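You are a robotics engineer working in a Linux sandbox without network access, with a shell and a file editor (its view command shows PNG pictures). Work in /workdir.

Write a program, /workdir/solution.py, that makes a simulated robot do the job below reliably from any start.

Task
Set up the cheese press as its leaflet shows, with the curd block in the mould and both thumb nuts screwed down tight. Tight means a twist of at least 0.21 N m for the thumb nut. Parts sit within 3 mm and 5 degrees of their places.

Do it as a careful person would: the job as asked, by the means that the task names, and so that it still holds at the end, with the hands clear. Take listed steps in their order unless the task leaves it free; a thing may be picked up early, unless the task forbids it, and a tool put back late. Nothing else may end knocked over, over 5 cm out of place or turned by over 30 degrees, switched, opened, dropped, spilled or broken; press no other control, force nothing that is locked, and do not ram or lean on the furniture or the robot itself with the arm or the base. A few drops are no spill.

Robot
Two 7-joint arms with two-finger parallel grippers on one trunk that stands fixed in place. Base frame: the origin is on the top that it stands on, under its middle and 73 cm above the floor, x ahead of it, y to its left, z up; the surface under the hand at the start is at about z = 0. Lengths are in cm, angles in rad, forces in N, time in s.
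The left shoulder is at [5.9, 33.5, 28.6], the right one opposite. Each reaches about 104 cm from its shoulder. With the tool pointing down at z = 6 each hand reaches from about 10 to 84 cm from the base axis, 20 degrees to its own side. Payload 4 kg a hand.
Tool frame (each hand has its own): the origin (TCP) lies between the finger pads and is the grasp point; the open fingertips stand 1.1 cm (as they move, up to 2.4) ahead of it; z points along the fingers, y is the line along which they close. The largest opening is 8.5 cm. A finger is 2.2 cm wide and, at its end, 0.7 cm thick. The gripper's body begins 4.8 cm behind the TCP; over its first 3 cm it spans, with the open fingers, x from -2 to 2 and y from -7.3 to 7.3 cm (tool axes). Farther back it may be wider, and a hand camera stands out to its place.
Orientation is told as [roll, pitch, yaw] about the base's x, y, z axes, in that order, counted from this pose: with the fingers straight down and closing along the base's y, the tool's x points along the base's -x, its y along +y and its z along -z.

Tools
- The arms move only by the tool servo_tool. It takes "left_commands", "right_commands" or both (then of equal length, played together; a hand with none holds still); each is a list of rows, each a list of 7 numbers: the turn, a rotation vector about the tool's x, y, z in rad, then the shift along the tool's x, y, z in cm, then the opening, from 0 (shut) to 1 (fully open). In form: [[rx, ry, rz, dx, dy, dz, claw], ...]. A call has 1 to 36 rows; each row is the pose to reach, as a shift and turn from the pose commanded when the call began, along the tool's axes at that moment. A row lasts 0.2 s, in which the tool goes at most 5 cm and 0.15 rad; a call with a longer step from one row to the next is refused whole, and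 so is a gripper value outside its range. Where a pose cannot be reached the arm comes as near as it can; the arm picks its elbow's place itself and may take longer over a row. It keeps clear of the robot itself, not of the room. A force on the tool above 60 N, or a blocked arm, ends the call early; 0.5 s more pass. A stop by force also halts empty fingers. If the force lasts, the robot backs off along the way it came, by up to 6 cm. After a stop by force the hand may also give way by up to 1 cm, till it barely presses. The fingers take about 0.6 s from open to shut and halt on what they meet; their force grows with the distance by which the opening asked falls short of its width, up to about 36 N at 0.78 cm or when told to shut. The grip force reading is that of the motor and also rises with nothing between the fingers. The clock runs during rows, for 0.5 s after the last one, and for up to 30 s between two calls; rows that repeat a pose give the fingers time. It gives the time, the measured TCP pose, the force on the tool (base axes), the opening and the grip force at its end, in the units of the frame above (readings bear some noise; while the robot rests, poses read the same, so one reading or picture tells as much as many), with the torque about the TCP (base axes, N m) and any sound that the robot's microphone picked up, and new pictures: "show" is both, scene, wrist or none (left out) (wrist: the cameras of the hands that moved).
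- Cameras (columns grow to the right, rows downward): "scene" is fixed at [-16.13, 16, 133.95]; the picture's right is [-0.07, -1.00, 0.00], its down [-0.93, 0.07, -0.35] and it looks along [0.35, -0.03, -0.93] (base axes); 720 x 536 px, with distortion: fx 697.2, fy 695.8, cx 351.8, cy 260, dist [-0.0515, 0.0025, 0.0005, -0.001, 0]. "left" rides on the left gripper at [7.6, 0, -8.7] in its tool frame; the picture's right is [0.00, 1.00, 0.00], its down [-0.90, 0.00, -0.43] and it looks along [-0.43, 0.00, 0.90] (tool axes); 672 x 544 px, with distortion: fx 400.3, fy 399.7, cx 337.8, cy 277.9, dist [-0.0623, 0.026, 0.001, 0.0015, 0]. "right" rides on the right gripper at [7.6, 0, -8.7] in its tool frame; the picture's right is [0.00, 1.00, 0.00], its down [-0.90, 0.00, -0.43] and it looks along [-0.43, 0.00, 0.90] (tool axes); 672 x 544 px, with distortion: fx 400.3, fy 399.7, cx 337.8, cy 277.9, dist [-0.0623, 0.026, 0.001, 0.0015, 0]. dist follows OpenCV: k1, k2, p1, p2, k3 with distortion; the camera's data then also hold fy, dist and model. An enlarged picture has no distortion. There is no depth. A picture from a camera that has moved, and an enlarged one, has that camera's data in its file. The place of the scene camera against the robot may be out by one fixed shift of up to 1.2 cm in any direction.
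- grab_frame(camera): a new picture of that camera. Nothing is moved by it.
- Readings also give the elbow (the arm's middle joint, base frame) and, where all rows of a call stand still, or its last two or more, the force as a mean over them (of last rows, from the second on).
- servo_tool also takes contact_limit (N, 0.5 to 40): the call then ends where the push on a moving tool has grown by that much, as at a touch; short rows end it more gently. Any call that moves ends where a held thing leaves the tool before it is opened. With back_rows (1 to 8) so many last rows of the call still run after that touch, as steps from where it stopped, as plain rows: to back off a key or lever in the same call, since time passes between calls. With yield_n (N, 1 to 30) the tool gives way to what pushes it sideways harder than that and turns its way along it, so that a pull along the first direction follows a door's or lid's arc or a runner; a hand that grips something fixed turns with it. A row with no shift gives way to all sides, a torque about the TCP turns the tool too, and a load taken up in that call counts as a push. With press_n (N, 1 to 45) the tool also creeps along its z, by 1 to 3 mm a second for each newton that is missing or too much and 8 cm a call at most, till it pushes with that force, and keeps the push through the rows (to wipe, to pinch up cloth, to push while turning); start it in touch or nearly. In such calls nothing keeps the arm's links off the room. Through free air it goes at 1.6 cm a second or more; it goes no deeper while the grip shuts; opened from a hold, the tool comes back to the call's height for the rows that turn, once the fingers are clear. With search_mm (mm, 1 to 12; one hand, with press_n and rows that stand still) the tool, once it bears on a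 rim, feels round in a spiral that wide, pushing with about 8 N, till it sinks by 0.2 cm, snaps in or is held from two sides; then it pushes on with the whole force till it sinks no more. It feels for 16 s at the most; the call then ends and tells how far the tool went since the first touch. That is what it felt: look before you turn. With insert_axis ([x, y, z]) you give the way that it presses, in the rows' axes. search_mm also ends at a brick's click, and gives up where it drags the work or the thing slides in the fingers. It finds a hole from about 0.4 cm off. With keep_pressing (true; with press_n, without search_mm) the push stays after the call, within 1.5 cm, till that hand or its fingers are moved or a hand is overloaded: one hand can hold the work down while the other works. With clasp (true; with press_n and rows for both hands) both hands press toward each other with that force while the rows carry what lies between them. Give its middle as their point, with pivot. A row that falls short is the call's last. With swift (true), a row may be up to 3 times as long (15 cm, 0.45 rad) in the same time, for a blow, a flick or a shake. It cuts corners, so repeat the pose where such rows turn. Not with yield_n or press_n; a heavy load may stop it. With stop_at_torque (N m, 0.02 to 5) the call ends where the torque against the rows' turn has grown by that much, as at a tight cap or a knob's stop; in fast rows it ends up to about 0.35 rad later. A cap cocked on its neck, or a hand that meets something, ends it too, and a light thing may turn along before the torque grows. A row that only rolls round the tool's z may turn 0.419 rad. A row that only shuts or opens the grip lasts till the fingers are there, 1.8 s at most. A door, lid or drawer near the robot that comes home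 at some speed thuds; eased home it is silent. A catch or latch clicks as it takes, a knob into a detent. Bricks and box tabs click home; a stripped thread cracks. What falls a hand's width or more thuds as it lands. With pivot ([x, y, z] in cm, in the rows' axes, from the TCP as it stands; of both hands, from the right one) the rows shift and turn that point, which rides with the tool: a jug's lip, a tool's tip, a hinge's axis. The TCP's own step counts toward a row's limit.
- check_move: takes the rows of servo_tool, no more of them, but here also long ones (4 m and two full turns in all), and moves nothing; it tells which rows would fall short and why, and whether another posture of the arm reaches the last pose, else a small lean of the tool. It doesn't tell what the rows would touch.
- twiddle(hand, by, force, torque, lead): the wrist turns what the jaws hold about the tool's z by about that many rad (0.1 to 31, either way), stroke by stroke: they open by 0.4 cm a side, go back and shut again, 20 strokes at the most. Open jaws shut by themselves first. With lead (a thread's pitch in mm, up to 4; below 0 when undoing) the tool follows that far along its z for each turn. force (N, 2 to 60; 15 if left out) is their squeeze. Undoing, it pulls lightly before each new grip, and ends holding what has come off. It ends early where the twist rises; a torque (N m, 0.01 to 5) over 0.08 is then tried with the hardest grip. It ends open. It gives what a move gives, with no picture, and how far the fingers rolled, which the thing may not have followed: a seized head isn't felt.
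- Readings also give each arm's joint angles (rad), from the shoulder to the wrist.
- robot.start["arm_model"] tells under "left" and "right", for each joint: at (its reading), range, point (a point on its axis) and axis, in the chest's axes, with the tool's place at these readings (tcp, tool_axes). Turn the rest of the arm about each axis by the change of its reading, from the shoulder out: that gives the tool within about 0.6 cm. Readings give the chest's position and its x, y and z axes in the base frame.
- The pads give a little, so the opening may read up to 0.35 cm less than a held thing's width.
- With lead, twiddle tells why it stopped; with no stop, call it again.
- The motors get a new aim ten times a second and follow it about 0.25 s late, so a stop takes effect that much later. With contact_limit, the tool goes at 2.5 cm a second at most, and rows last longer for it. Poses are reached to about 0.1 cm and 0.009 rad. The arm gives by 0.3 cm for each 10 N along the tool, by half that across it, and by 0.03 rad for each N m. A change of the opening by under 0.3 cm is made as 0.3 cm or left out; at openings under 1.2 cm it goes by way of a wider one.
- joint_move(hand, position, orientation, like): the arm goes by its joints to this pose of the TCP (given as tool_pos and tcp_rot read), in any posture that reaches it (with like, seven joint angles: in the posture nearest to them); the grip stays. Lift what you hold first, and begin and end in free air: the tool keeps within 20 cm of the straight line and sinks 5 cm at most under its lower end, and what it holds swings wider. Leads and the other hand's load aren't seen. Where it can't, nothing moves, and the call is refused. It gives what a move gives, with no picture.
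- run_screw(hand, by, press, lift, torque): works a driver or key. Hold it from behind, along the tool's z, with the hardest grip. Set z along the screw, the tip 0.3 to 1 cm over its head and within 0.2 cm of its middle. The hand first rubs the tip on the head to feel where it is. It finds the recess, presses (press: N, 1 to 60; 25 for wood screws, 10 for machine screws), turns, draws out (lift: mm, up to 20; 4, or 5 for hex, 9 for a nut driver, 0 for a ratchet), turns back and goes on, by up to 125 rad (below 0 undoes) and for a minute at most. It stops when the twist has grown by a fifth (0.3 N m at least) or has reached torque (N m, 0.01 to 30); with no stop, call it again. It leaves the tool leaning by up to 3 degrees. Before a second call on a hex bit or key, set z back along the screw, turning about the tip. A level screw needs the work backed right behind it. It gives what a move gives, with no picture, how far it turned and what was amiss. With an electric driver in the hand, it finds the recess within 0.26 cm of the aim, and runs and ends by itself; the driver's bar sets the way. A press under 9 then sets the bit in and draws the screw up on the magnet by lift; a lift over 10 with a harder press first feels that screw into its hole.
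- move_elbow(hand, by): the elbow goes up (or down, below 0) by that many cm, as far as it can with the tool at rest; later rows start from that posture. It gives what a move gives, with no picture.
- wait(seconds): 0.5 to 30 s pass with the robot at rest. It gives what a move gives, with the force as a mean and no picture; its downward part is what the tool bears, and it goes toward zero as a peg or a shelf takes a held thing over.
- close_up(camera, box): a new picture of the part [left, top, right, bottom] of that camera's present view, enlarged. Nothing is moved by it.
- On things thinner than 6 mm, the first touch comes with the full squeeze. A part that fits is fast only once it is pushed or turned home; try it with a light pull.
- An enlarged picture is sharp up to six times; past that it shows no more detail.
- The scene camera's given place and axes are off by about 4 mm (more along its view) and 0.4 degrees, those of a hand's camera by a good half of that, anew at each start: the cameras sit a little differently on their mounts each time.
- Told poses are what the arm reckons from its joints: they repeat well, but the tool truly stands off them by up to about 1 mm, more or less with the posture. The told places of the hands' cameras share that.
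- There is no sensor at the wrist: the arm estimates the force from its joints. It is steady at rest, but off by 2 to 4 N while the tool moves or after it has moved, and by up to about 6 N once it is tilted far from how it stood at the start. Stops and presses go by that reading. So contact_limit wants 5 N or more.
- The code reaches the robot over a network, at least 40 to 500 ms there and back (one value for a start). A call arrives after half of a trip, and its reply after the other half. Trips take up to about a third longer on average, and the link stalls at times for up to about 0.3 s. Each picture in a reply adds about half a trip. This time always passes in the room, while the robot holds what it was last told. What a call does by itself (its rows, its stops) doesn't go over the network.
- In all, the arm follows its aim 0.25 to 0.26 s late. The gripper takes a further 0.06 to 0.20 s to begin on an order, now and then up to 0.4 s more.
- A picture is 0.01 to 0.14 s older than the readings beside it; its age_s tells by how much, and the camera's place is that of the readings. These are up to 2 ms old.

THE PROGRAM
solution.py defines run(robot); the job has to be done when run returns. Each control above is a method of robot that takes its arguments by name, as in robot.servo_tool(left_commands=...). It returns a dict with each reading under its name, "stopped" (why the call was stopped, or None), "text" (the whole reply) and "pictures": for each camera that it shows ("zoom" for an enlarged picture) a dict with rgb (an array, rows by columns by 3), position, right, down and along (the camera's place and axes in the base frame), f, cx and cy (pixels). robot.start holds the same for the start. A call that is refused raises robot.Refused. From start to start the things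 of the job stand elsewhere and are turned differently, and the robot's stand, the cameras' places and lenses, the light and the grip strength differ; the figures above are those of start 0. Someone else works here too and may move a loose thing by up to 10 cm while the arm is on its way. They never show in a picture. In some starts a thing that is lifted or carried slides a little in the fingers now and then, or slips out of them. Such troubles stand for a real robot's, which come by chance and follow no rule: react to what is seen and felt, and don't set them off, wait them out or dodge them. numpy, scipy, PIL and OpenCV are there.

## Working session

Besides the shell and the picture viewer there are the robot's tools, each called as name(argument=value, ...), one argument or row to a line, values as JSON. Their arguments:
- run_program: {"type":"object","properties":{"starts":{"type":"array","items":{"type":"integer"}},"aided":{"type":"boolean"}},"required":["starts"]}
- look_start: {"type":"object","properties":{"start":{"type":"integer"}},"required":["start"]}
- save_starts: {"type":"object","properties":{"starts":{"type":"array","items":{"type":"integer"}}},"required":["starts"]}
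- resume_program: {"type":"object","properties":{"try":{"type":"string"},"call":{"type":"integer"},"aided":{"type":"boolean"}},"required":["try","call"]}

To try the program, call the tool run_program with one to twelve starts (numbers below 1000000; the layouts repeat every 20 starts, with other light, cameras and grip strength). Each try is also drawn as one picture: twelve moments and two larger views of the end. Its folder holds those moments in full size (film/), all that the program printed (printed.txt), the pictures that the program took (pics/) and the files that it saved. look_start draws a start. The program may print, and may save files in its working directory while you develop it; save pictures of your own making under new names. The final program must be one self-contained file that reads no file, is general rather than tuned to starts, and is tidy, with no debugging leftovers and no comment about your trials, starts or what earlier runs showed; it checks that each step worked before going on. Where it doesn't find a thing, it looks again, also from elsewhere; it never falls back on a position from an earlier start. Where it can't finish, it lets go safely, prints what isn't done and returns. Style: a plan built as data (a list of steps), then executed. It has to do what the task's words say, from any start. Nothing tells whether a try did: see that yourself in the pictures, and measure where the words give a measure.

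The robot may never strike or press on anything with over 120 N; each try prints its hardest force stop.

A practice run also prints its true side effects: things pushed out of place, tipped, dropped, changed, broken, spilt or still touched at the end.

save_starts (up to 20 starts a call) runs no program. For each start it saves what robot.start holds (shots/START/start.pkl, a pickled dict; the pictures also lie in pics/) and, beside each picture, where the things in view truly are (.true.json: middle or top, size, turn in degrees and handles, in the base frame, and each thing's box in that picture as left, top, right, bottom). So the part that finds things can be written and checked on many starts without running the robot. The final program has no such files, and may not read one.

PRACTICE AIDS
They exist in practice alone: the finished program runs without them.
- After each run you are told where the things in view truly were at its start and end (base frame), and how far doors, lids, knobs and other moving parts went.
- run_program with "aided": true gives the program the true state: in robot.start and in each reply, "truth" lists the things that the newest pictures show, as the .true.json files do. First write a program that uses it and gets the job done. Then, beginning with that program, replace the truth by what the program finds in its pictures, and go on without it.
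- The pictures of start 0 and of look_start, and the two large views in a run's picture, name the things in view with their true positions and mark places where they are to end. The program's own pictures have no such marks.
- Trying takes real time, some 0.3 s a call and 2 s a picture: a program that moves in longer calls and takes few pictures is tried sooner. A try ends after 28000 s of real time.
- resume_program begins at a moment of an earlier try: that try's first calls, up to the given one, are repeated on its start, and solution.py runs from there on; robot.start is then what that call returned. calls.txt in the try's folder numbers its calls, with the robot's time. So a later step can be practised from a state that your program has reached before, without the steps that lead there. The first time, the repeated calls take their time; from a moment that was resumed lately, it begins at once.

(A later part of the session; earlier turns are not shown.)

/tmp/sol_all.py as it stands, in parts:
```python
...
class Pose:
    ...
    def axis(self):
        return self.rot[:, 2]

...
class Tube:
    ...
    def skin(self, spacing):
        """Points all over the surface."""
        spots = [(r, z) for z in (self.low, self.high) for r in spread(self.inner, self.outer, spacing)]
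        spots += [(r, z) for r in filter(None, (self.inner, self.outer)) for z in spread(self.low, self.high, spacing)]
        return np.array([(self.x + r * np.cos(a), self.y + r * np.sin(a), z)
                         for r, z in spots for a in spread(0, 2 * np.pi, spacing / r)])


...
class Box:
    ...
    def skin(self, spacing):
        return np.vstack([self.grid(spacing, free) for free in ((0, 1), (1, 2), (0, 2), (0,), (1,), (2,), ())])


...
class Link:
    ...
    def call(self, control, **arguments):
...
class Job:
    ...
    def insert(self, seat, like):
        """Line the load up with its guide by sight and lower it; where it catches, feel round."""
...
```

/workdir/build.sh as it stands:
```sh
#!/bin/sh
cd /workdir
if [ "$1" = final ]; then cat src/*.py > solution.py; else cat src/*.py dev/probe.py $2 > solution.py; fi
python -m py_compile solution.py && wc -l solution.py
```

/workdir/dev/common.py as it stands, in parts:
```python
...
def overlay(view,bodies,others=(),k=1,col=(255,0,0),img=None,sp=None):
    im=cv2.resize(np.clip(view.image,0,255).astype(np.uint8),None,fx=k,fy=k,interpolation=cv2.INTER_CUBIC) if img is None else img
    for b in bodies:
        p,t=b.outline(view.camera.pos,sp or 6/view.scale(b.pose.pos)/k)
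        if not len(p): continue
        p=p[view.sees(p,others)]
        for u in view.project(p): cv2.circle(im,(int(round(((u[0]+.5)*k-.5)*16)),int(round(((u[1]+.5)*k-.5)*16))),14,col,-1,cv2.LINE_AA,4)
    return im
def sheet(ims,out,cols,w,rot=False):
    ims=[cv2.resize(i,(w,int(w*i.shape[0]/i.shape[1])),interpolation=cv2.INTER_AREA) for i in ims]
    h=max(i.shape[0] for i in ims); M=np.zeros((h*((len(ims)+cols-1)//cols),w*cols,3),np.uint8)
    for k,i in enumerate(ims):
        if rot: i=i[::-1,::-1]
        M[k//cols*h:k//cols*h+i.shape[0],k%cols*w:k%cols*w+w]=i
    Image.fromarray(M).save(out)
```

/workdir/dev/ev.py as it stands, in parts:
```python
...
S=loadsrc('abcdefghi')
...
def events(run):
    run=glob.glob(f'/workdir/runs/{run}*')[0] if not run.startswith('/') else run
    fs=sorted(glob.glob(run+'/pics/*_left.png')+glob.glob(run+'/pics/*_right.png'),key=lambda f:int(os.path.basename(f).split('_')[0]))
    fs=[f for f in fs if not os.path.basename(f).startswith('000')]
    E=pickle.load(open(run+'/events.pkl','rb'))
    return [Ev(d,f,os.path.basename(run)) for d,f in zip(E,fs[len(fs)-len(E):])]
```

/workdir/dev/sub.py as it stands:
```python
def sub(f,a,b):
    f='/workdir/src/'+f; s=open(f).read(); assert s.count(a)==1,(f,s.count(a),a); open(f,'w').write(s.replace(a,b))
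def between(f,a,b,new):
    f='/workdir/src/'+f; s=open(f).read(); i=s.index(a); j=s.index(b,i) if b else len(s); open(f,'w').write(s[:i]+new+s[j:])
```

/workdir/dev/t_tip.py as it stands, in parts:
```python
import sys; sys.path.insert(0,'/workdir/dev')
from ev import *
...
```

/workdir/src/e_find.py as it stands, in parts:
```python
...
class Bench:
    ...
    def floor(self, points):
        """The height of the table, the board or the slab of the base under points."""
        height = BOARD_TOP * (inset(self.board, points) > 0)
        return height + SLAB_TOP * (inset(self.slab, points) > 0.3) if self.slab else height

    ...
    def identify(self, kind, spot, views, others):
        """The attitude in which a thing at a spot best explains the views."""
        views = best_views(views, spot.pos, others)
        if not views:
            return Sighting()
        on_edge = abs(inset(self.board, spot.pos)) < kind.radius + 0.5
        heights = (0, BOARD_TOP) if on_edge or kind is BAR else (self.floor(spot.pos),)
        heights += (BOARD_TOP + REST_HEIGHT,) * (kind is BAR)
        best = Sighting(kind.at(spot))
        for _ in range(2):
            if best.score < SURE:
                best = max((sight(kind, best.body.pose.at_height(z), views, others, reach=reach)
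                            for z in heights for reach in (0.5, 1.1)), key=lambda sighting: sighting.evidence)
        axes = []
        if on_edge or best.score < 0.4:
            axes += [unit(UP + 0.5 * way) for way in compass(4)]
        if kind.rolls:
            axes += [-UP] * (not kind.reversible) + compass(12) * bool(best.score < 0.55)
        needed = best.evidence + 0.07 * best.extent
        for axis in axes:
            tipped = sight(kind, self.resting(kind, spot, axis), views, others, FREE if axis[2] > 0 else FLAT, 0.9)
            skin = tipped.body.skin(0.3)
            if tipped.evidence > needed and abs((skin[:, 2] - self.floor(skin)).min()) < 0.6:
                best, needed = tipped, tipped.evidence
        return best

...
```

```bash
cd /workdir && python - <<'EOF'
import sys; sys.path.insert(0,'/workdir/dev')
from sub import *
sub('e_find.py',"""            if tipped.evidence > needed and abs((skin[:, 2] - self.floor(skin)).min()) < 0.6:
                best, needed = tipped, tipped.evidence
""","""            merit = tipped.evidence - 0.11 * tipped.extent * (axis[2] < 0)
            if merit > needed and abs((skin[:, 2] - self.floor(skin)).min()) < 0.6:
                best, needed = tipped, merit
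""")
EOF
cat dev/t_tip.py; ./build.sh
```

```text
import sys; sys.path.insert(0,'/workdir/dev')
from ev import *
import time,copy
E=events("/workdir/runs/024_start19")
st=pickle.load(open(glob.glob('/workdir/shots/19/start.pkl')[0],'rb'))
class R: start=st; Refused=Exception
def job_at(e):
    j=S.Job(R); j.scene=copy.deepcopy(e.scene); j.scene.base=j.scene.parts[0]
    for p,q in zip(j.scene.parts,e.scene.parts): p.kind=q.kind
    j.scene.base.pose=S.level((40.5,4,1)); j.scene.rests=[S.Body(S.BAR_RESTS,S.level((25.5,4,2.2)))]
    return j
seats={S.COLLAR:S.Seat(15.1,S.ROD_TOP,y=7.2,drop=.2),S.NUT:S.Seat(17.05,S.ROD_TOP,y=7.2),S.BLOCK:S.Seat(9.5,10.7,S.LID,play=.05),S.LID:S.Seat(7.9,9.5,S.MOULD),S.CURD:S.Seat(3.9,9.5,S.MOULD,drop=3.),S.MOULD:S.Seat(3.9,5.8,S.STAND),S.STAND:S.Seat(3.4,4.8,S.DISH),S.DISH:S.Seat(3,3.8)}
D=lambda x:int(round(np.degrees(x)))
rng=np.random.default_rng(0)
for name in sys.argv[1:]:
    k=getattr(S,name); e=[e for e in E if e.load and e.load.kind is k][0]
    for trial in range(6):
        j=job_at(e); part=j.scene.loose(k)
        ax=-S.UP if trial==5 else S.compass(12)[rng.integers(12)]
        while True:
            spot=S.level((rng.uniform(18,52),rng.uniform(-20,35),1))
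            if min(b.distance(spot.pos+S.UP) for b in j.scene.bodies(but=part)+j.scene.rests)>k.radius+2: break
        part.pose=j.scene.bench.resting(k,spot,ax); out=[]; t0=time.time()
        for n in range(5):
            try: T,direct=j.choose(part,seats[k])
            except S.Trouble as t: out.append('FAIL'); break
            a,b=T.start@T.grasp,T.target@T.grasp
            out.append(f"{T.arm.side[0]}{T.cost:.1f} {180-D(a.tilt)}>{180-D(b.tilt)} tilt{D(T.target.tilt)}"+' HOME'*direct)
            if direct: break
            part.pose=T.target
        print(name,spot.pos[:2].round(0),ax.round(1),out,f'{time.time()-t0:.0f}s',flush=True)
1659 solution.py
```

run_program(
  starts=[50,51,52,53,55,56,58,59,60,63],
  aided=true,
)

```text
start 50: the program ran to its end; ended at 1667 s after 447 calls; force stops 0; side effects: none; picture: runs/039_start50/film.png
truly, at the start (base frame, cm): whey dish middle [42.2, 44.1, 1.9], turned 100.0 degrees; draining stand middle [21.9, 44.9, 2.2], turned -100.0 degrees; cheese mould middle [47.1, 8.6, 3.8], turned -7.0 degrees; curd block middle [48.2, -2.4, 3.0], turned -66.0 degrees; mould lid middle [36.5, 8.5, 2.4], turned -90.0 degrees; pressing block middle [36.8, -5.1, 3.0], turned -90.0 degrees; cross bar middle [25.5, 24.0, 3.0], turned -90.0 degrees; spacer collar middle [23.7, 2.8, 1.6], turned -21.0 degrees; thumb nut middle [16.9, 3.0, 0.8], turned 82.0 degrees; thumb nut middle [25.5, -6.9, 1.8], turned 31.0 degrees; lid middle [66.5, 66.0, 16.7], turned -90.0 degrees; glass storage jar middle [66.5, 66.0, 8.2], turned -90.0 degrees; cheese press leaflet middle [64.5, 24.0, 13.3], turned -90.0 degrees; cheese press base middle [40.5, 24.0, 10.3], turned -90.0 degrees; teal t-shirt middle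 [38.8, -21.1, 3.2], its own corners (two of the hem, then the upper outer ends) [[30.9, -21.5, 0.1], [38.1, -20.7, 0.1], [43.7, -30.9, 0.1], [33.3, -13.4, 0.1]], the middle of its top edge [47.2, -23.3, 0.5], 20% lying open; lid middle [66.5, -18.0, 16.7], turned -90.0 degrees
truly, at the end (base frame, cm): whey dish middle [40.5, 23.9, 4.8], turned 86.0 degrees; draining stand middle [40.5, 24.0, 5.5], turned 171.0 degrees; cheese mould middle [40.5, 24.0, 7.6], turned -22.0 degrees; mould lid middle [40.6, 23.9, 10.2], turned -69.0 degrees; pressing block middle [40.6, 23.9, 12.4], turned -61.0 degrees; cross bar middle [40.4, 24.1, 15.2], turned -90.0 degrees; spacer collar middle [40.5, 31.2, 16.6], turned -93.0 degrees; spacer collar middle [40.4, 16.8, 16.7], turned 37.0 degrees; thumb nut middle [40.5, 16.8, 18.0], turned 82.0 degrees; thumb nut middle [40.5, 31.2, 17.9], turned -123.0 degrees; teal t-shirt middle [38.8, -21.1, 3.2], its own corners (two of the hem, then the upper outer ends) [[30.9, -21.5, 0.1], [38.1, -20.7, 0.1], [43.7, -30.9, 0.1], [33.3, -13.4, 0.1]], the middle of its top edge [47.2, -23.3, 0.5], 20% lying open; red napkin middle [36.5, 74.8, 1.7], its own corners [[34.4, 85.2, 0.1], [27.2, 73.5, 0.5], [35.6, 60.4, 2.6], [46.7, 80.4, 0.1]], 35% lying open; lid middle [66.5, -33.0, 16.7], turned -90.0 degrees; lid middle [66.5, 66.0, 16.7], turned -90.0 degrees
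collar onto a rod: the left hand was stopped: stopped in row 5 (left hand): the held thing left the tool; the commanded pose is now the measured one
thumb nut onto a rod: the left hand was stopped: stopped in row 4 (left hand): the held thing left the tool; the commanded pose is now the measured one
The cheese press is set up and both thumb nuts are tight.

start 51: the program ran to its end; ended at 1506 s after 406 calls; force stops 0; side effects: none; picture: runs/039_start51/film.png
truly, at the start (base frame, cm): whey dish middle [34.6, 32.8, 1.9], turned -94.0 degrees; draining stand middle [21.5, 34.4, 2.2], turned -171.0 degrees; cheese mould middle [40.5, -1.5, 3.8], turned -90.0 degrees; curd block middle [49.6, -14.8, 2.7], turned -64.0 degrees; mould lid middle [45.7, 9.0, 2.4], turned -88.0 degrees; pressing block middle [41.5, -11.9, 3.0], turned -44.0 degrees; cross bar middle [20.5, 14.0, 3.0], turned -90.0 degrees; spacer collar middle [10.0, 2.6, 0.6], turned 160.0 degrees; spacer collar middle [25.4, -7.3, 1.6], turned 86.0 degrees; thumb nut middle [16.1, -6.4, 1.8], turned 50.0 degrees; thumb nut middle [12.9, -21.3, 0.8], turned 15.0 degrees; lid middle [61.5, -28.0, 16.7], turned -90.0 degrees; cheese press base middle [35.5, 14.0, 10.3], turned -90.0 degrees; glass storage jar middle [61.5, -28.0, 8.2], turned -90.0 degrees; cheese press leaflet middle [59.5, 14.0, 13.3], turned -90.0 degrees; blue work board middle [32.0, 14.0, 1.1], turned -90.0 degrees
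truly, at the end (base frame, cm): whey dish middle [35.5, 14.2, 4.8], turned -112.0 degrees; draining stand middle [35.5, 14.0, 5.5], turned 61.0 degrees; cheese mould middle [35.6, 14.0, 7.6], turned -95.0 degrees; mould lid middle [35.5, 14.0, 10.2], turned -178.0 degrees; pressing block middle [35.5, 14.0, 12.4], turned -16.0 degrees; cross bar middle [35.5, 14.0, 15.2], turned -90.0 degrees; spacer collar middle [35.5, 21.2, 16.6], turned -18.0 degrees; spacer collar middle [35.4, 6.9, 16.7], turned 127.0 degrees; thumb nut middle [35.5, 6.8, 18.0], turned 101.0 degrees; thumb nut middle [35.5, 21.2, 17.9], turned -76.0 degrees; teal t-shirt middle [33.8, -31.0, 3.2], its own corners (two of the hem, then the upper outer ends) [[25.9, -31.5, 0.1], [33.1, -30.7, 0.1], [38.7, -40.9, 0.1], [28.3, -23.4, 0.1]], the middle of its top edge [42.2, -33.3, 0.5], 20% lying open; red napkin middle [31.5, 64.8, 1.7], its own corners [[29.4, 75.2, 0.1], [22.1, 63.6, 0.5], [30.6, 50.4, 2.6], [41.7, 70.4, 0.1]], 35% lying open; lid middle [61.5, 56.0, 16.7], turned -90.0 degrees; lid middle [61.5, -28.0, 16.7], turned -90.0 degrees; lid middle [61.5, 71.0, 16.7], turned -90.0 degrees; glass storage jar middle [61.5, 56.0, 8.2], turned -90.0 degrees
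thumb nut onto a rod: the right hand was stopped: stopped in row 5 (right hand): the held thing left the tool; the commanded pose is now the measured one
The cheese press is set up and both thumb nuts are tight.

start 52: the program ran to its end; ended at 1186 s after 420 calls; force stops 0; side effects: none; picture: runs/039_start52/film.png
truly, at the start (base frame, cm): whey dish middle [44.5, 34.0, 1.9], turned -90.0 degrees; draining stand middle [28.6, 39.7, 2.2], turned 114.0 degrees; cheese mould middle [47.1, -3.0, 3.8], turned 89.0 degrees; curd block middle [44.0, -16.0, 3.0], turned -123.0 degrees; mould lid middle [38.9, -4.0, 2.4], turned -134.0 degrees; pressing block middle [35.1, -16.2, 3.0], turned -25.0 degrees; cross bar middle [25.5, 14.0, 3.0], turned -90.0 degrees; spacer collar middle [30.6, 7.1, 1.6], turned -48.0 degrees; spacer collar middle [31.4, -6.6, 1.6], turned -5.0 degrees; thumb nut middle [24.2, -6.0, 1.8], turned -90.0 degrees; cheese press base middle [40.5, 14.0, 10.3], turned -90.0 degrees; blue work board middle [37.0, 14.0, 1.1], turned -90.0 degrees; cheese press leaflet middle [64.5, 14.0, 13.3], turned -90.0 degrees; teal t-shirt middle [38.8, -31.1, 3.2], its own corners (two of the hem, then the upper outer ends) [[30.9, -31.5, 0.1], [38.1, -30.7, 0.1], [43.7, -40.9, 0.1], [33.3, -23.4, 0.1]], the middle of its top edge [47.2, -33.3, 0.5], 20% lying open; lid middle [66.5, -28.0, 16.7], turned -90.0 degrees
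truly, at the end (base frame, cm): whey dish middle [40.4, 14.0, 4.9], turned -91.0 degrees; draining stand middle [40.5, 13.9, 5.6], turned 40.0 degrees; cheese mould middle [40.5, 14.0, 7.7], turned 89.0 degrees; mould lid middle [40.6, 14.1, 10.3], turned -119.0 degrees; pressing block middle [40.6, 14.1, 12.5], turned -25.0 degrees; cross bar middle [40.5, 14.0, 15.3], turned -90.0 degrees; spacer collar middle [40.5, 6.8, 16.7], turned -141.0 degrees; spacer collar middle [40.6, 21.2, 16.7], turned 42.0 degrees; thumb nut middle [24.2, -6.0, 1.8], turned -90.0 degrees; thumb nut middle [16.5, -14.8, 0.8], turned -56.0 degrees; teal t-shirt middle [38.8, -31.1, 3.2], its own corners (two of the hem, then the upper outer ends) [[30.9, -31.5, 0.1], [38.1, -30.7, 0.1], [43.7, -40.9, 0.1], [33.3, -23.4, 0.1]], the middle of its top edge [47.2, -33.3, 0.5], 20% lying open; red napkin middle [36.5, 64.8, 1.7], its own corners [[34.4, 75.2, 0.1], [27.2, 63.5, 0.5], [35.6, 50.4, 2.6], [46.7, 70.4, 0.1]], 35% lying open
curd block into the mould: the right hand was stopped: stopped in row 5 (right hand): the held thing left the tool; the commanded pose is now the measured one
pressing block over the lid's knob: the pressing block is not between the fingers
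thumb nut onto a rod: the right hand was stopped: stopped in row 6 (right hand): the held thing left the tool; the commanded pose is now the measured one
thumb nut onto a rod: no hand can take the thumb nut where it lies
thumb nut onto a rod: no hand can take the thumb nut where it lies
thumb nut onto a rod: no hand can take the thumb nut where it lies
thumb nut onto a rod: no hand can take the thumb nut where it lies
thumb nut onto a rod: no hand can take the thumb nut where it lies
thumb nut onto a rod: no hand can take the thumb nut where it lies
thumb nut onto a rod: no hand can take the thumb nut where it lies
Stopped, as 8 tries failed. Not done: thumb nut onto a rod; thumb nut onto a rod; run a thumb nut down; run a thumb nut down; tighten a thumb nut; tighten a thumb nut; make sure that a thumb nut is still tight; make sure that a thumb nut is still tight; take the hands clear.

start 53: the program ran to its end; ended at 1578 s after 411 calls; force stops 0; side effects: none; picture: runs/039_start53/film.png
truly, at the start (base frame, cm): whey dish middle [44.9, 46.5, 1.9], turned 83.0 degrees; draining stand middle [30.1, 52.9, 2.2], turned 124.0 degrees; cheese mould middle [46.8, 9.1, 3.8], turned 156.0 degrees; curd block middle [46.9, -4.4, 3.0], turned -60.0 degrees; mould lid middle [38.1, 5.9, 2.4], turned -76.0 degrees; pressing block middle [33.3, -1.8, 3.0], turned -169.0 degrees; cross bar middle [25.5, 24.0, 3.0], turned -90.0 degrees; spacer collar middle [15.6, 15.0, 0.6], turned 58.0 degrees; spacer collar middle [29.5, 3.5, 1.6], turned -90.0 degrees; thumb nut middle [17.6, 3.9, 0.8], turned -113.0 degrees; thumb nut middle [27.4, -5.1, 1.8], turned -157.0 degrees; cheese press base middle [40.5, 24.0, 10.3], turned -90.0 degrees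; lid middle [66.5, 66.0, 16.7], turned -90.0 degrees; cheese press leaflet middle [64.5, 24.0, 13.3], turned -90.0 degrees; blue work board middle [37.0, 24.0, 1.1], turned -90.0 degrees; teal t-shirt middle [38.8, -21.0, 3.2], its own corners (two of the hem, then the upper outer ends) [[30.9, -21.5, 0.1], [38.1, -20.7, 0.1], [43.7, -30.9, 0.1], [33.3, -13.4, 0.1]], the middle of its top edge [47.2, -23.3, 0.5], 20% lying open
truly, at the end (base frame, cm): whey dish middle [40.5, 24.1, 4.8], turned 96.0 degrees; draining stand middle [40.5, 24.0, 5.5], turned 19.0 degrees; cheese mould middle [40.6, 24.0, 7.6], turned 140.0 degrees; mould lid middle [40.6, 23.9, 10.2], turned -77.0 degrees; pressing block middle [40.6, 23.9, 12.4], turned -167.0 degrees; cross bar middle [40.4, 24.0, 15.2], turned -90.0 degrees; spacer collar middle [40.5, 16.9, 16.7], turned 60.0 degrees; spacer collar middle [40.4, 31.3, 16.6], turned -42.0 degrees; thumb nut middle [40.5, 16.8, 18.0], turned -114.0 degrees; thumb nut middle [40.5, 31.2, 17.9], turned 25.0 degrees; teal t-shirt middle [38.8, -21.0, 3.2], its own corners (two of the hem, then the upper outer ends) [[30.9, -21.5, 0.1], [38.1, -20.7, 0.1], [43.7, -30.9, 0.1], [33.3, -13.4, 0.1]], the middle of its top edge [47.2, -23.3, 0.5], 20% lying open; red napkin middle [36.5, 74.8, 1.7], its own corners [[34.4, 85.2, 0.1], [27.1, 73.6, 0.5], [35.6, 60.4, 2.6], [46.7, 80.4, 0.1]], 35% lying open; lid middle [66.5, 66.0, 16.7], turned -90.0 degrees
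pressing block over the lid's knob: the pressing block is not between the fingers
The cheese press is set up and both thumb nuts are tight.

start 55: the program ran to its end; ended at 1823 s after 578 calls; force stops 0; side effects: none; picture: runs/039_start55/film.png
truly, at the start (base frame, cm): whey dish middle [44.5, 34.0, 1.9], turned -90.0 degrees; draining stand middle [30.3, 37.9, 2.2], turned -50.0 degrees; cheese mould middle [48.2, -6.2, 3.8], turned -104.0 degrees; curd block middle [55.1, -15.8, 2.6], turned 13.0 degrees; mould lid middle [36.5, -1.5, 2.4], turned -90.0 degrees; pressing block middle [47.1, -16.1, 3.0], turned 137.0 degrees; cross bar middle [25.5, 14.0, 3.0], turned -90.0 degrees; spacer collar middle [26.6, -1.0, 1.6], turned -15.0 degrees; spacer collar middle [13.8, -6.1, 0.6], turned -20.0 degrees; thumb nut middle [24.2, -6.0, 1.8], turned -90.0 degrees; thumb nut middle [19.0, -17.3, 0.8], turned 64.0 degrees; cheese press leaflet middle [64.6, 15.5, 13.3], turned -90.0 degrees; lid middle [66.5, -28.0, 16.7], turned -90.0 degrees; cheese press base middle [40.5, 14.0, 10.3], turned -90.0 degrees; teal t-shirt middle [38.8, -31.0, 3.2], its own corners (two of the hem, then the upper outer ends) [[30.9, -31.5, 0.1], [38.1, -30.7, 0.1], [43.7, -40.9, 0.1], [33.3, -23.4, 0.1]], the middle of its top edge [47.2, -33.3, 0.5], 20% lying open; blue work board middle [37.0, 14.0, 1.1], turned -90.0 degrees
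truly, at the end (base frame, cm): whey dish middle [40.5, 14.1, 4.8], turned -91.0 degrees; draining stand middle [40.4, 13.9, 5.5], turned 154.0 degrees; cheese mould middle [40.3, 13.9, 7.6], turned -84.0 degrees; mould lid middle [40.5, 14.0, 10.2], turned -60.0 degrees; pressing block middle [40.5, 14.0, 12.4], turned 106.0 degrees; cross bar middle [40.5, 14.1, 15.2], turned -91.0 degrees; spacer collar middle [40.4, 6.8, 16.7], turned -3.0 degrees; spacer collar middle [40.6, 21.2, 16.6], turned 40.0 degrees; thumb nut middle [40.5, 6.8, 18.0], turned -61.0 degrees; thumb nut middle [40.6, 21.2, 17.9], turned 140.0 degrees; teal t-shirt middle [38.8, -31.0, 3.2], its own corners (two of the hem, then the upper outer ends) [[30.9, -31.5, 0.1], [38.1, -30.7, 0.1], [43.7, -40.9, 0.1], [33.3, -23.4, 0.1]], the middle of its top edge [47.2, -33.3, 0.5], 20% lying open; red napkin middle [36.5, 64.8, 1.7], its own corners [[34.4, 75.2, 0.1], [27.1, 63.6, 0.5], [35.6, 50.4, 2.6], [46.7, 70.4, 0.1]], 35% lying open; lid middle [66.5, 56.0, 16.7], turned -90.0 degrees; lid middle [66.5, -28.0, 16.7], turned -90.0 degrees
draining stand into the dish: the left hand was stopped: stopped in row 14 (left hand): the held thing left the tool; the commanded pose is now the measured one
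thumb nut onto a rod: the right hand was stopped: stopped in row 12 (right hand): the held thing left the tool; the commanded pose is now the measured one
thumb nut onto a rod: no hand can take the thumb nut where it lies
thumb nut onto a rod: the thumb nut does not go in
The cheese press is set up and both thumb nuts are tight.

start 56: the program ran to its end; ended at 1467 s after 397 calls; force stops 0; side effects: none; picture: runs/039_start56/film.png
truly, at the start (base frame, cm): whey dish middle [44.5, 44.0, 1.9], turned -90.0 degrees; draining stand middle [31.3, 47.2, 2.2], turned 172.0 degrees; cheese mould middle [45.5, 8.5, 3.8], turned -90.0 degrees; curd block middle [48.7, -1.5, 3.0], turned -18.0 degrees; mould lid middle [36.5, 8.5, 2.4], turned -90.0 degrees; pressing block middle [38.4, -4.7, 3.0], turned 43.0 degrees; cross bar middle [25.5, 24.0, 3.0], turned -90.0 degrees; spacer collar middle [30.7, 29.8, 1.6], turned 13.0 degrees; spacer collar middle [17.7, 2.8, 0.6], turned -26.0 degrees; thumb nut middle [30.1, 3.1, 1.8], turned -138.0 degrees; thumb nut middle [23.6, -9.9, 1.2], turned -46.0 degrees; lid middle [66.5, 66.0, 16.7], turned -90.0 degrees; cheese press base middle [40.5, 24.0, 10.3], turned -90.0 degrees; teal t-shirt middle [38.8, -21.1, 3.2], its own corners (two of the hem, then the upper outer ends) [[30.9, -21.5, 0.1], [38.1, -20.7, 0.1], [43.7, -30.9, 0.1], [33.3, -13.4, 0.1]], the middle of its top edge [47.2, -23.3, 0.5], 20% lying open; lid middle [66.5, -18.0, 16.7], turned -90.0 degrees; blue work board middle [37.0, 24.0, 1.1], turned -90.0 degrees
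truly, at the end (base frame, cm): whey dish middle [40.5, 24.0, 4.8], turned -135.0 degrees; draining stand middle [40.6, 24.0, 5.5], turned 111.0 degrees; cheese mould middle [40.6, 24.0, 7.6], turned -105.0 degrees; mould lid middle [40.6, 24.0, 10.2], turned -76.0 degrees; pressing block middle [40.6, 24.0, 12.4], turned 72.0 degrees; cross bar middle [40.5, 24.1, 15.2], turned -90.0 degrees; spacer collar middle [40.4, 16.8, 16.7], turned 76.0 degrees; spacer collar middle [40.6, 31.2, 16.6], turned -29.0 degrees; thumb nut middle [40.5, 31.2, 17.9], turned 18.0 degrees; thumb nut middle [40.5, 16.8, 18.0], turned 107.0 degrees; teal t-shirt middle [38.8, -21.1, 3.2], its own corners (two of the hem, then the upper outer ends) [[30.9, -21.5, 0.1], [38.1, -20.7, 0.1], [43.7, -30.9, 0.1], [33.3, -13.4, 0.1]], the middle of its top edge [47.2, -23.3, 0.5], 20% lying open; red napkin middle [36.5, 74.8, 1.7], its own corners [[34.4, 85.2, 0.1], [27.2, 73.5, 0.5], [35.6, 60.4, 2.6], [46.7, 80.4, 0.1]], 35% lying open; lid middle [66.5, 66.0, 16.7], turned -90.0 degrees
The cheese press is set up and both thumb nuts are tight.

start 58: the program ran to its end; ended at 1386 s after 379 calls; force stops 0; side effects: none; picture: runs/039_start58/film.png
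truly, at the start (base frame, cm): whey dish middle [47.3, 38.8, 1.9], turned 78.0 degrees; draining stand middle [30.5, 46.8, 2.2], turned -5.0 degrees; cheese mould middle [47.9, 3.8, 3.8], turned -69.0 degrees; curd block middle [53.0, -13.5, 3.0], turned -4.0 degrees; mould lid middle [37.1, 0.4, 2.4], turned -54.0 degrees; pressing block middle [46.2, -11.0, 3.0], turned -105.0 degrees; cross bar middle [25.5, 19.0, 3.0], turned -90.0 degrees; spacer collar middle [26.1, 6.1, 1.6], turned 35.0 degrees; spacer collar middle [29.5, -1.5, 1.6], turned -90.0 degrees; thumb nut middle [24.2, -1.0, 1.8], turned -90.0 degrees; lid middle [66.5, 61.0, 16.7], turned -90.0 degrees; cheese press leaflet middle [64.9, 18.7, 13.3], turned -90.0 degrees; cheese press base middle [40.5, 19.0, 10.3], turned -90.0 degrees; glass storage jar middle [66.5, 61.0, 8.2], turned -90.0 degrees; blue work board middle [37.0, 19.0, 1.1], turned -90.0 degrees; teal t-shirt middle [38.8, -26.0, 3.2], its own corners (two of the hem, then the upper outer ends) [[30.9, -26.5, 0.1], [38.1, -25.7, 0.1], [43.7, -35.9, 0.1], [33.3, -18.4, 0.1]], the middle of its top edge [47.2, -28.3, 0.5], 20% lying open
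truly, at the end (base frame, cm): whey dish middle [40.4, 19.1, 4.8], turned -15.0 degrees; draining stand middle [40.5, 19.0, 5.5], turned -65.0 degrees; cheese mould middle [40.5, 19.0, 7.6], turned -69.0 degrees; mould lid middle [40.5, 18.9, 10.2], turned -55.0 degrees; pressing block middle [40.5, 18.9, 12.4], turned -77.0 degrees; cross bar middle [40.4, 19.1, 15.2], turned -90.0 degrees; spacer collar middle [40.5, 26.2, 16.6], turned 61.0 degrees; spacer collar middle [40.4, 11.8, 16.7], turned -75.0 degrees; thumb nut middle [40.5, 11.8, 18.0], turned -60.0 degrees; thumb nut middle [40.5, 26.2, 17.9], turned -164.0 degrees; teal t-shirt middle [38.8, -26.0, 3.2], its own corners (two of the hem, then the upper outer ends) [[30.9, -26.5, 0.1], [38.1, -25.7, 0.1], [43.7, -35.9, 0.1], [33.3, -18.4, 0.1]], the middle of its top edge [47.2, -28.3, 0.5], 20% lying open; red napkin middle [36.5, 69.8, 1.7], its own corners [[34.4, 80.2, 0.1], [27.1, 68.6, 0.5], [35.6, 55.4, 2.6], [46.7, 75.4, 0.1]], 35% lying open; lid middle [66.5, 61.0, 16.7], turned -90.0 degrees; lid middle [66.5, -23.0, 16.7], turned -90.0 degrees
The cheese press is set up and both thumb nuts are tight.

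start 59: the program ran to its end; ended at 1360 s after 382 calls; force stops 0; side effects: none; picture: runs/039_start59/film.png
truly, at the start (base frame, cm): whey dish middle [43.5, 21.7, 1.9], turned -57.0 degrees; draining stand middle [22.4, 22.9, 2.2], turned 149.0 degrees; cheese mould middle [48.6, -11.3, 3.8], turned -96.0 degrees; curd block middle [47.6, -22.6, 3.0], turned -74.0 degrees; mould lid middle [36.5, -11.5, 2.4], turned -90.0 degrees; pressing block middle [39.0, -22.4, 3.0], turned -36.0 degrees; cross bar middle [25.5, 4.0, 3.0], turned -90.0 degrees; spacer collar middle [21.3, -9.5, 1.6], turned -14.0 degrees; spacer collar middle [31.6, -17.8, 1.6], turned 168.0 degrees; thumb nut middle [15.5, -17.2, 0.8], turned 98.0 degrees; thumb nut middle [15.9, -27.2, 0.8], turned -149.0 degrees; lid middle [66.5, -38.0, 16.7], turned -90.0 degrees; cheese press base middle [40.5, 4.0, 10.3], turned -90.0 degrees; cheese press leaflet middle [64.5, 4.0, 13.3], turned -90.0 degrees; blue work board middle [37.0, 4.0, 1.1], turned -90.0 degrees; teal t-shirt middle [38.8, -41.0, 3.2], its own corners (two of the hem, then the upper outer ends) [[30.9, -41.5, 0.1], [38.1, -40.7, 0.1], [43.7, -50.9, 0.1], [33.3, -33.4, 0.1]], the middle of its top edge [47.2, -43.3, 0.5], 20% lying open
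truly, at the end (base frame, cm): whey dish middle [40.5, 4.0, 4.8], turned -43.0 degrees; draining stand middle [40.6, 4.0, 5.5], turned 123.0 degrees; cheese mould middle [40.6, 4.1, 7.6], turned -81.0 degrees; mould lid middle [40.6, 4.1, 10.2], turned -60.0 degrees; pressing block middle [40.5, 4.0, 12.4], turned -6.0 degrees; cross bar middle [40.5, 4.0, 15.2], turned -90.0 degrees; spacer collar middle [40.5, -3.2, 16.7], turned -44.0 degrees; spacer collar middle [40.5, 11.3, 16.6], turned -143.0 degrees; thumb nut middle [40.5, -3.1, 18.0], turned 129.0 degrees; thumb nut middle [40.5, 11.3, 17.9], turned 82.0 degrees; teal t-shirt middle [38.8, -41.0, 3.2], its own corners (two of the hem, then the upper outer ends) [[30.9, -41.5, 0.1], [38.1, -40.7, 0.1], [43.7, -50.9, 0.1], [33.3, -33.4, 0.1]], the middle of its top edge [47.2, -43.3, 0.5], 20% lying open; red napkin middle [36.5, 54.8, 1.7], its own corners [[34.4, 65.2, 0.1], [27.1, 53.6, 0.5], [35.6, 40.4, 2.6], [46.7, 60.4, 0.1]], 35% lying open; lid middle [66.5, -38.0, 16.7], turned -90.0 degrees; lid middle [66.5, 61.0, 16.7], turned -90.0 degrees; lid middle [66.5, 46.0, 16.7], turned -90.0 degrees; lid middle [66.5, -53.0, 16.7], turned -90.0 degrees
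collar onto a rod: the collar is not between the fingers
The cheese press is set up and both thumb nuts are tight.

start 60: the program ran to its end; ended at 419 s after 166 calls; force stops 0; side effects: press pusher is still touched; picture: runs/039_start60/film.png
truly, at the start (base frame, cm): whey dish middle [46.8, 36.3, 1.9], turned 77.0 degrees; draining stand middle [25.3, 31.6, 2.2], turned 148.0 degrees; cheese mould middle [45.5, -1.5, 3.8], turned -90.0 degrees; curd block middle [40.2, -13.9, 3.0], turned -169.0 degrees; mould lid middle [36.5, -1.5, 2.4], turned -90.0 degrees; pressing block middle [57.5, -15.8, 1.9], turned -104.0 degrees; cross bar middle [25.5, 14.0, 3.0], turned -90.0 degrees; spacer collar middle [13.6, -1.1, 0.6], turned 30.0 degrees; spacer collar middle [29.5, -6.5, 1.6], turned -90.0 degrees; thumb nut middle [17.3, -6.8, 0.8], turned 125.0 degrees; thumb nut middle [18.9, -13.8, 0.8], turned 45.0 degrees; lid middle [66.5, -28.0, 16.7], turned -90.0 degrees; cheese press base middle [40.5, 14.0, 10.3], turned -90.0 degrees; cheese press leaflet middle [64.5, 14.0, 13.3], turned -90.0 degrees; lid middle [66.5, 56.0, 16.7], turned -90.0 degrees; blue work board middle [37.0, 14.0, 1.1], turned -90.0 degrees
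truly, at the end (base frame, cm): whey dish middle [40.5, 13.9, 4.9], turned 46.0 degrees; draining stand middle [40.6, 14.0, 5.6], turned 118.0 degrees; cheese mould middle [40.6, 14.1, 7.7], turned -90.0 degrees; mould lid middle [40.6, 14.0, 10.3], turned -59.0 degrees; pressing block middle [29.9, -37.9, 32.9], turned 131.0 degrees; cross bar middle [25.5, 14.0, 3.0], turned -90.0 degrees; spacer collar middle [13.6, -1.1, 0.6], turned 30.0 degrees; spacer collar middle [29.5, -6.5, 1.6], turned -90.0 degrees; thumb nut middle [17.3, -6.8, 0.8], turned 125.0 degrees; thumb nut middle [18.9, -13.8, 0.8], turned 45.0 degrees; teal t-shirt middle [38.8, -31.1, 3.2], its own corners (two of the hem, then the upper outer ends) [[30.9, -31.5, 0.1], [38.1, -30.7, 0.1], [43.7, -40.9, 0.1], [33.3, -23.4, 0.1]], the middle of its top edge [47.2, -33.3, 0.5], 20% lying open; red napkin middle [36.5, 64.8, 1.7], its own corners [[34.4, 75.2, 0.1], [27.2, 63.5, 0.5], [35.6, 50.4, 2.6], [46.7, 70.4, 0.1]], 35% lying open; lid middle [66.5, 56.0, 16.7], turned -90.0 degrees; lid middle [66.5, 71.0, 16.7], turned -90.0 degrees
pressing block over the lid's knob: the pressing block has slipped
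pressing block over the lid's knob: the pressing block has slipped
pressing block over the lid's knob: the pressing block has slipped
pressing block over the lid's knob: the pressing block has slipped
pressing block over the lid's knob: the pressing block has slipped
pressing block over the lid's knob: the pressing block has slipped
pressing block over the lid's knob: the pressing block has slipped
pressing block over the lid's knob: the pressing block has slipped
While standing clear: the pressing block has slipped
Stopped, as 8 tries failed. Not done: pressing block over the lid's knob; cross bar over the rods; collar onto a rod; collar onto a rod; thumb nut onto a rod; thumb nut onto a rod; run a thumb nut down; run a thumb nut down; tighten a thumb nut; tighten a thumb nut; make sure that a thumb nut is still tight; make sure that a thumb nut is still tight; take the hands clear.

start 63: the program ran to its end; ended at 892 s after 298 calls; force stops 0; side effects: none; picture: runs/039_start63/film.png
truly, at the start (base frame, cm): whey dish middle [44.5, 34.0, 1.9], turned -90.0 degrees; draining stand middle [27.5, 34.8, 2.2], turned -7.0 degrees; cheese mould middle [48.9, -2.6, 3.8], turned -27.0 degrees; curd block middle [36.1, -14.0, 3.0], turned 166.0 degrees; mould lid middle [37.4, -4.7, 2.4], turned 8.0 degrees; pressing block middle [53.2, -14.9, 3.0], turned -166.0 degrees; cross bar middle [25.5, 14.0, 3.0], turned -90.0 degrees; spacer collar middle [14.2, 5.8, 0.6], turned -81.0 degrees; spacer collar middle [13.1, -6.6, 0.6], turned -115.0 degrees; thumb nut middle [25.0, -7.4, 1.8], turned 94.0 degrees; thumb nut middle [17.3, -20.1, 0.8], turned -107.0 degrees; lid middle [66.5, -28.0, 16.7], turned -90.0 degrees; cheese press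 base middle [40.5, 14.0, 10.3], turned -90.0 degrees; blue work board middle [37.0, 14.0, 1.1], turned -90.0 degrees; cheese press leaflet middle [64.5, 14.0, 13.3], turned -90.0 degrees; teal t-shirt middle [38.8, -31.0, 3.2], its own corners (two of the hem, then the upper outer ends) [[30.9, -31.5, 0.1], [38.1, -30.7, 0.1], [43.7, -40.9, 0.1], [33.3, -23.4, 0.1]], the middle of its top edge [47.2, -33.3, 0.5], 20% lying open
truly, at the end (base frame, cm): whey dish middle [40.4, 14.0, 4.9], turned -90.0 degrees; draining stand middle [40.6, 14.0, 5.6], turned -67.0 degrees; cheese mould middle [40.5, 14.0, 7.7], turned -28.0 degrees; curd block middle [40.4, 14.0, 6.9], turned -147.0 degrees; mould lid middle [40.6, 14.0, 10.3], turned 9.0 degrees; pressing block middle [40.6, 14.1, 12.5], turned -136.0 degrees; cross bar middle [40.4, 14.0, 15.3], turned -90.0 degrees; spacer collar middle [40.5, 6.9, 16.7], turned -97.0 degrees; thumb nut middle [25.0, -7.4, 1.8], turned 94.0 degrees; thumb nut middle [17.3, -20.1, 0.8], turned -107.0 degrees; teal t-shirt middle [38.8, -31.0, 3.2], its own corners (two of the hem, then the upper outer ends) [[30.9, -31.5, 0.1], [38.1, -30.7, 0.1], [43.7, -40.9, 0.1], [33.3, -23.4, 0.1]], the middle of its top edge [47.2, -33.3, 0.5], 20% lying open; red napkin middle [36.5, 64.8, 1.7], its own corners [[34.4, 75.2, 0.1], [27.1, 63.6, 0.5], [35.6, 50.4, 2.6], [46.7, 70.4, 0.1]], 35% lying open; lid middle [66.5, -43.0, 16.7], turned -90.0 degrees; lid middle [66.5, -28.0, 16.7], turned -90.0 degrees
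collar onto a rod: the collar is not between the fingers
collar onto a rod: no hand can take the collar where it lies
collar onto a rod: no hand can take the collar where it lies
collar onto a rod: no hand can take the collar where it lies
collar onto a rod: no hand can take the collar where it lies
collar onto a rod: no hand can take the collar where it lies
collar onto a rod: no hand can take the collar where it lies
collar onto a rod: no hand can take the collar where it lies
Stopped, as 8 tries failed. Not done: collar onto a rod; thumb nut onto a rod; thumb nut onto a rod; run a thumb nut down; run a thumb nut down; tighten a thumb nut; tighten a thumb nut; make sure that a thumb nut is still tight; make sure that a thumb nut is still tight; take the hands clear.
```

```bash
cd /workdir; python dev/rep.py 039 | cut -c1-420; echo; cat dev/lg.sh; dev/lg.sh 039_start52 270 345 170 | grep -v "^\[[0-9]* t[0-9]*\]   base" | head -40
```

```text
039_start50 444 t1658 | 178:!collar:take left hand was stopped:  5 (left hand): held thing left tool; comm 272:!thumb:take left hand was stopped:  4 (left hand): held thing left tool; comm | tw 3.1 3.1 0.7T 0.0T 3.1 3.1 0.0T 0.0T 3.1 0.0T 0.0T 3.1 0.0T 0.0T 3.1
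039_start51 403 t1497 | 238:!thumb:take right hand was stopped:  5 (right hand): held thing left tool; co | tw 3.1 3.1 0.0T 0.0T 0.2T 1.2T 0.0T 3.1 0.0T 0.0T 0.0T 0.0T 0.0T 0.0T
039_start52 417 t1174 | 170:!pressing:take pressing block is not between fingers 302:!thumb:choose no hand can take thumb nut where it lies  321:!thumb:choose no hand can take thumb nut where it lies  340:!thumb:choose no hand can take thumb nut where it lies  361:!thumb:choose no hand can take thumb nut where it lies  379:!thumb:choose no hand can take thumb nut where it lies  397:!thumb:choose no hand can take thum
039_start53 408 t1569 | 139:!pressing:take pressing block is not between fingers | tw 3.1 3.1 0.3T 0.0T 0.5T 1.3T 0.0T 2.8T 0.0T 0.0T 0.0T 0.0T 0.0T 0.0T
039_start55 574 t1810 | 288:!thumb:choose no hand can take thumb nut where it lies  307:relay-thumb 344:blocked-thumb(2.06) 352:blocked-thumb(1.03) 360:blocked-thumb(2.06) 368:blocked-thumb(2.05) 376:blocked-thumb(1.98) 384:blocked-thumb(0.79) 392:blocked-thumb(1.85) | tw 3.1 3.1 0.8T 0.0T 3.1 0.9T 0.0T 3.1 0.0T 0.3T 3.1 0.0T 0.0T 3.1
039_start56 394 t1459 | 228:blocked-thumb(1.45) 236:blocked-thumb(1.46) | tw 3.1 3.1 1.0T 0.0T 0.2T 3.1 0.0T 0.0T 0.6T 0.0T 0.0T 0.0T 0.0T 0.0T 0.0T
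039_start58 375 t1372 |  | tw 3.1 3.1 0.6T 0.0T 3.1 0.5T 0.0T 3.1 0.0T 0.0T 3.1 0.0T 0.0T 3.1
039_start59 379 t1352 | 194:!collar:take collar is not between fingers | tw 3.1 3.1 0.0T 0.0T 0.2T 0.8T 0.0T 1.9T 0.0T 0.0T 0.0T 0.0T 0.0T 0.0T
039_start60 164 t412 | 134:replan-pressing 134:relay-pressing 145:!pressing:watch_load pressing block has slipped 147:!pressing:watch_load pressing block has slipped 149:!pressing:watch_load pressing block has slipped 151:!pressing:watch_load pressing block has slipped 153:!pressing:watch_load pressing block has slipped 156:!pressing:watch_load pressing block has slipped 158:!pressing:watch_load pressing block has sl
039_start63 296 t889 | 199:!collar:take collar is not between fingers 217:!collar:choose no hand can take collar where it lies  231:!collar:choose no hand can take collar where it lies  244:!collar:choose no hand can take collar where it lies  257:!collar:choose no hand can take collar where it lies  269:!collar:choose no hand can take collar where it lies  282:!collar:choose no hand can take collar where it lies  29

#!/bin/sh
# lg.sh run from to : compact log
awk -v a=${2:-0} -v b=${3:-99999} '{n=substr($1,2)+0; if(n>=a&&n<=b) print}' /workdir/runs/$1/log.txt | sed -e 's/ ttilt 0//; s/ tilt 0//; s/ dyaw -\?0.0//; s/, /,/g; s/stopped in row/row/; s/the force on the tool changed by as much as was asked.* F/F/' | cut -c1-${4:-170}
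[270 t725]   seated True collar at [40.4,21.2,16.7] err [-0.16,0.04,-0.01] 0.76/37/0.10
[270 t725]  confirm collar at [40.4,21.2,16.7] err [-0.16,0.04,-0.01] off [0.1,-0.01,-0.0]
[270 t725] CHOOSE thumb nut right cost 2.5 yaw -150>135 lean 26>26 to [40.3,6.8,18.1] direct
[275 t740]   follow True thumb nut at [16.8,-20.3,0.7] err [-0.07,-0.1,-0.05] 0.89/74/0.17 0.58/215/0.02 +5
[281 t750]  take True w 3.19 21.3 0.83/120/0.11 j3 -0.339
[282 t753]   STOP servo_tool row 6 (right hand): the held thing left the tool; the commanded pose is now the F [-0.4,0.7,0.5]
[284 t757]  hand freed
[293 t775]  BASE again base at [40.5,14.0,2.5] err [0.03,-0.05,-7.83] dyaw -0.1 0.78/774/0.22 +4
[293 t775]  on press False False thumb nut at [22.7,-13.6,1.7] err [6.18,1.19,0.94] ttilt 180 0.17(0.05)/159/0.16 0.22(0.05)/166/1.12 0.17(0.04)/180/0.16 +2
[302 t797]   follow True thumb nut at [16.5,-14.8,0.7] tilt 180 err [0.05,-0.02,-0.05] ttilt 180 0.09/188/0.46 0.09(0.00)/188/0.46 +35
[302 t797]  found again thumb nut at [16.5,-14.8,0.7] tilt 180 err [0.05,-0.02,-0.05] ttilt 180
[302 t797] TROUBLE in choose no hand can take the thumb nut where it lies 
[303 t816]  hand freed
[312 t836]  BASE again base at [40.5,14.0,2.5] err [0.03,-0.03,-7.83] dyaw -0.1 0.78/762/0.01 +4
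[312 t836]  on press False False thumb nut at [16.5,-14.8,0.7] tilt 180 err [0.05,-0.02,-0.05] ttilt 180 0.22(0.06)/160/0.21 0.20(0.04)/164/1.17 0.23(0.05)/187/0.20 +2
[321 t858]   follow True thumb nut at [16.6,-14.8,0.8] tilt 180 err [0.06,-0.0,-0.05] ttilt 180 0.58/318/0.01 0.58/318/0.01 +35
[321 t858]  found again thumb nut at [16.6,-14.8,0.8] tilt 180 err [0.06,-0.0,-0.05] ttilt 180
[321 t858] TROUBLE in choose no hand can take the thumb nut where it lies 
[322 t875]  hand freed
[331 t895]  BASE again base at [40.5,14.0,2.5] err [0.03,-0.05,-7.83] dyaw -0.1 0.80/780/0.01 +4
[331 t895]  on press False False thumb nut at [16.6,-14.8,0.8] tilt 180 err [0.06,-0.0,-0.05] ttilt 180 0.24(0.06)/163/0.21 0.24(0.05)/165/1.15 0.18(0.04)/184/0.95 +2
[340 t917]   follow True thumb nut at [16.6,-14.8,0.8] tilt 180 err [0.06,-0.0,-0.05] ttilt 180 0.61/320/0.01 0.61/320/0.01 +35
[340 t917]  found again thumb nut at [16.6,-14.8,0.8] tilt 180 err [0.06,-0.0,-0.05] ttilt 180
[340 t917] TROUBLE in choose no hand can take the thumb nut where it lies 
[341 t934]  hand freed
```

```bash
cd /workdir && dev/lg.sh 039_start60 125 150 200; echo; dev/lg.sh 039_start63 200 245 200; tail -3 runs/039_start63/log.txt | cut -c1-200
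```

```text
[125 t322]   load lid at [40.5,14.0,15.9] err [-0.1,-0.06,-0.01] 0.68/146/0.04 0.68/147/0.34 0.33/160/0.21
[125 t322]   seated True mould at [40.6,14.0,7.7] err [0.02,-0.07,-0.01] 0.92/96/0.02
[125 t322]   base  [0.06,-0.05,-7.83] dyaw 0.1 0.83 
[128 t331]   lower left 0.02 F [-0.2,-0.6,0.1]
[131 t335]   seated True mould at [40.6,14.1,7.7] err [0.01,-0.03,-0.01] 0.98/138/0.02
[131 t335]   base  [0.04,-0.01,-7.83] dyaw 0.1 0.87 
[131 t335]   seated True lid at [40.6,14.0,10.3] err [0.04,-0.02,-0.01] 0.75/91/0.08
[131 t335]  confirm lid at [40.6,14.0,10.3] err [0.04,-0.02,-0.01] off [0.05,-0.07,-0.0]
[131 t335] CHOOSE pressing block right cost 1.0 yaw -66>120 lean 9>14 to [40.5,14.0,10.5] direct
[134 t343]   follow True pressing block at [57.5,-15.8,1.9] tilt 90 err [0.03,-0.0,-0.0] ttilt 91 0.24/185/0.20 0.24/185/0.20 +114
[134 t343]  take False w 5.47 0.1  j3 -0.775
[134 t343] CHOOSE pressing block right cost 1.6 yaw 167>-135 lean 0>0 to [41.8,-14.8,2.9] RELAY
[136 t377]   follow True pressing block at [57.5,-15.8,1.9] tilt 90 err [0.0,-0.01,0.0] ttilt 91 0.82/181/0.06 0.77/525/0.04 +21
[142 t392]  take True w 3.8 22.7 0.64/290/0.06 j3 -0.272
[145 t396] TROUBLE in watch_load the pressing block has slipped 0.24/183/0.09 0.22/174/0.10 0.23/182/0.09
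[147 t398] TROUBLE in watch_load the pressing block has slipped 0.25/182/0.08 0.22/176/0.10 0.24/186/0.08
[149 t399] TROUBLE in watch_load the pressing block has slipped 0.25/182/0.06 0.23/174/0.10 0.24/186/0.08

[200 t492]  hand freed
[209 t511]  BASE again base at [40.4,14.0,2.5] err [-0.07,0.0,-7.83] 0.82/797/0.05 +4
[209 t511]  on press False False collar at [13.1,-6.6,0.6] err [5.49,-7.3,-0.01] 0.19(0.05)/89/0.11 0.22(0.05)/83/1.33 0.26(0.06)/132/1.28 +5
[217 t533]   follow True collar at [7.5,0.7,0.6] err [-0.1,-0.03,-0.01] 0.09/90/0.15 0.09(0.00)/90/0.15 +65
[217 t533]  found again collar at [7.5,0.7,0.6] err [-0.1,-0.03,-0.01]
[217 t533] TROUBLE in choose no hand can take the collar where it lies 
[218 t565]  hand freed
[228 t588]  BASE again base at [40.4,14.0,2.5] err [-0.06,-0.0,-7.83] dyaw 0.1 0.81/796/0.01 +4
[228 t588]  on press False False collar at [7.5,0.7,0.6] err [-0.1,-0.03,-0.01] 0.15(0.03)/85/0.05 0.23(0.06)/123/0.41 0.26(0.05)/136/1.62 +5
[231 t602]   follow True collar at [7.5,0.6,0.6] err [-0.1,-0.07,-0.01] 0.97/36/0.14 0.88/134/0.10 +2
[231 t602]  found again collar at [7.5,0.6,0.6] err [-0.1,-0.07,-0.01]
[231 t602] TROUBLE in choose no hand can take the collar where it lies 
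[232 t626]  hand freed
[241 t642]  BASE again base at [40.4,14.0,2.5] err [-0.06,0.01,-7.83] 0.80/794/0.01 +4
[241 t642]  on press False False collar at [7.5,0.6,0.6] err [-0.1,-0.07,-0.01] 0.23(0.06)/84/0.17 0.26(0.06)/122/0.37 0.23(0.04)/137/1.33 +5
[244 t656]   follow True collar at [7.5,0.6,0.6] err [-0.12,-0.14,-0.01] 0.97/36/0.10 0.85/148/0.02 +2
[244 t656]  found again collar at [7.5,0.6,0.6] err [-0.12,-0.14,-0.01]
[244 t656] TROUBLE in choose no hand can take the collar where it lies 
[245 t679]  hand freed
[295 t867]  found again collar at [7.5, 0.6, 0.6] tilt 0 err [-0.14, -0.12, -0.01] ttilt 0
[295 t867] TROUBLE in choose no hand can take the collar where it lies 
[296 t889]  hand freed
```

```bash
cd /workdir && cat > dev/shot.py <<'EOF'
import sys; sys.path.insert(0,'/workdir/dev')
from ev import *
# shot.py out run call... : sheet of pictures with the model drawn in
out,run=sys.argv[1:3]; calls=[int(c) for c in sys.argv[3:]]
ims=[]
for e in events('/workdir/runs/'+run):
    if e.call in calls:
        im=overlay(e.view,[p.body for p in e.parts]+[S.ROBOT_FEET],k=1,sp=0.5); cv2.putText(im,f'{e.call} {e.by}',(5,20),0,.7,(255,255,0),2); ims.append(im)
sheet(ims,out,min(3,len(ims)),560)
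EOF
python - <<'EOF'
import pickle
for r,a,b in (('039_start63',195,232),('039_start60',133,150)):
    print([(e['call'],e['by']) for e in pickle.load(open(f'/workdir/runs/{r}/events.pkl','rb')) if a<=e['call']<=b])
EOF
python dev/shot.py /tmp/a.png 039_start63 211 214 217 231; python dev/shot.py /tmp/b.png 039_start60 136 140 145
```

```text
[(195, 'take'), (199, 'take'), (203, 'look_over'), (206, 'look_over'), (209, 'look_over'), (214, 'look_over'), (217, 'look_over'), (223, 'look_over'), (225, 'look_over'), (228, 'look_over')]
[(134, 'take'), (136, 'take'), (140, 'take'), (145, 'watch_load'), (147, 'watch_load'), (149, 'watch_load')]
```

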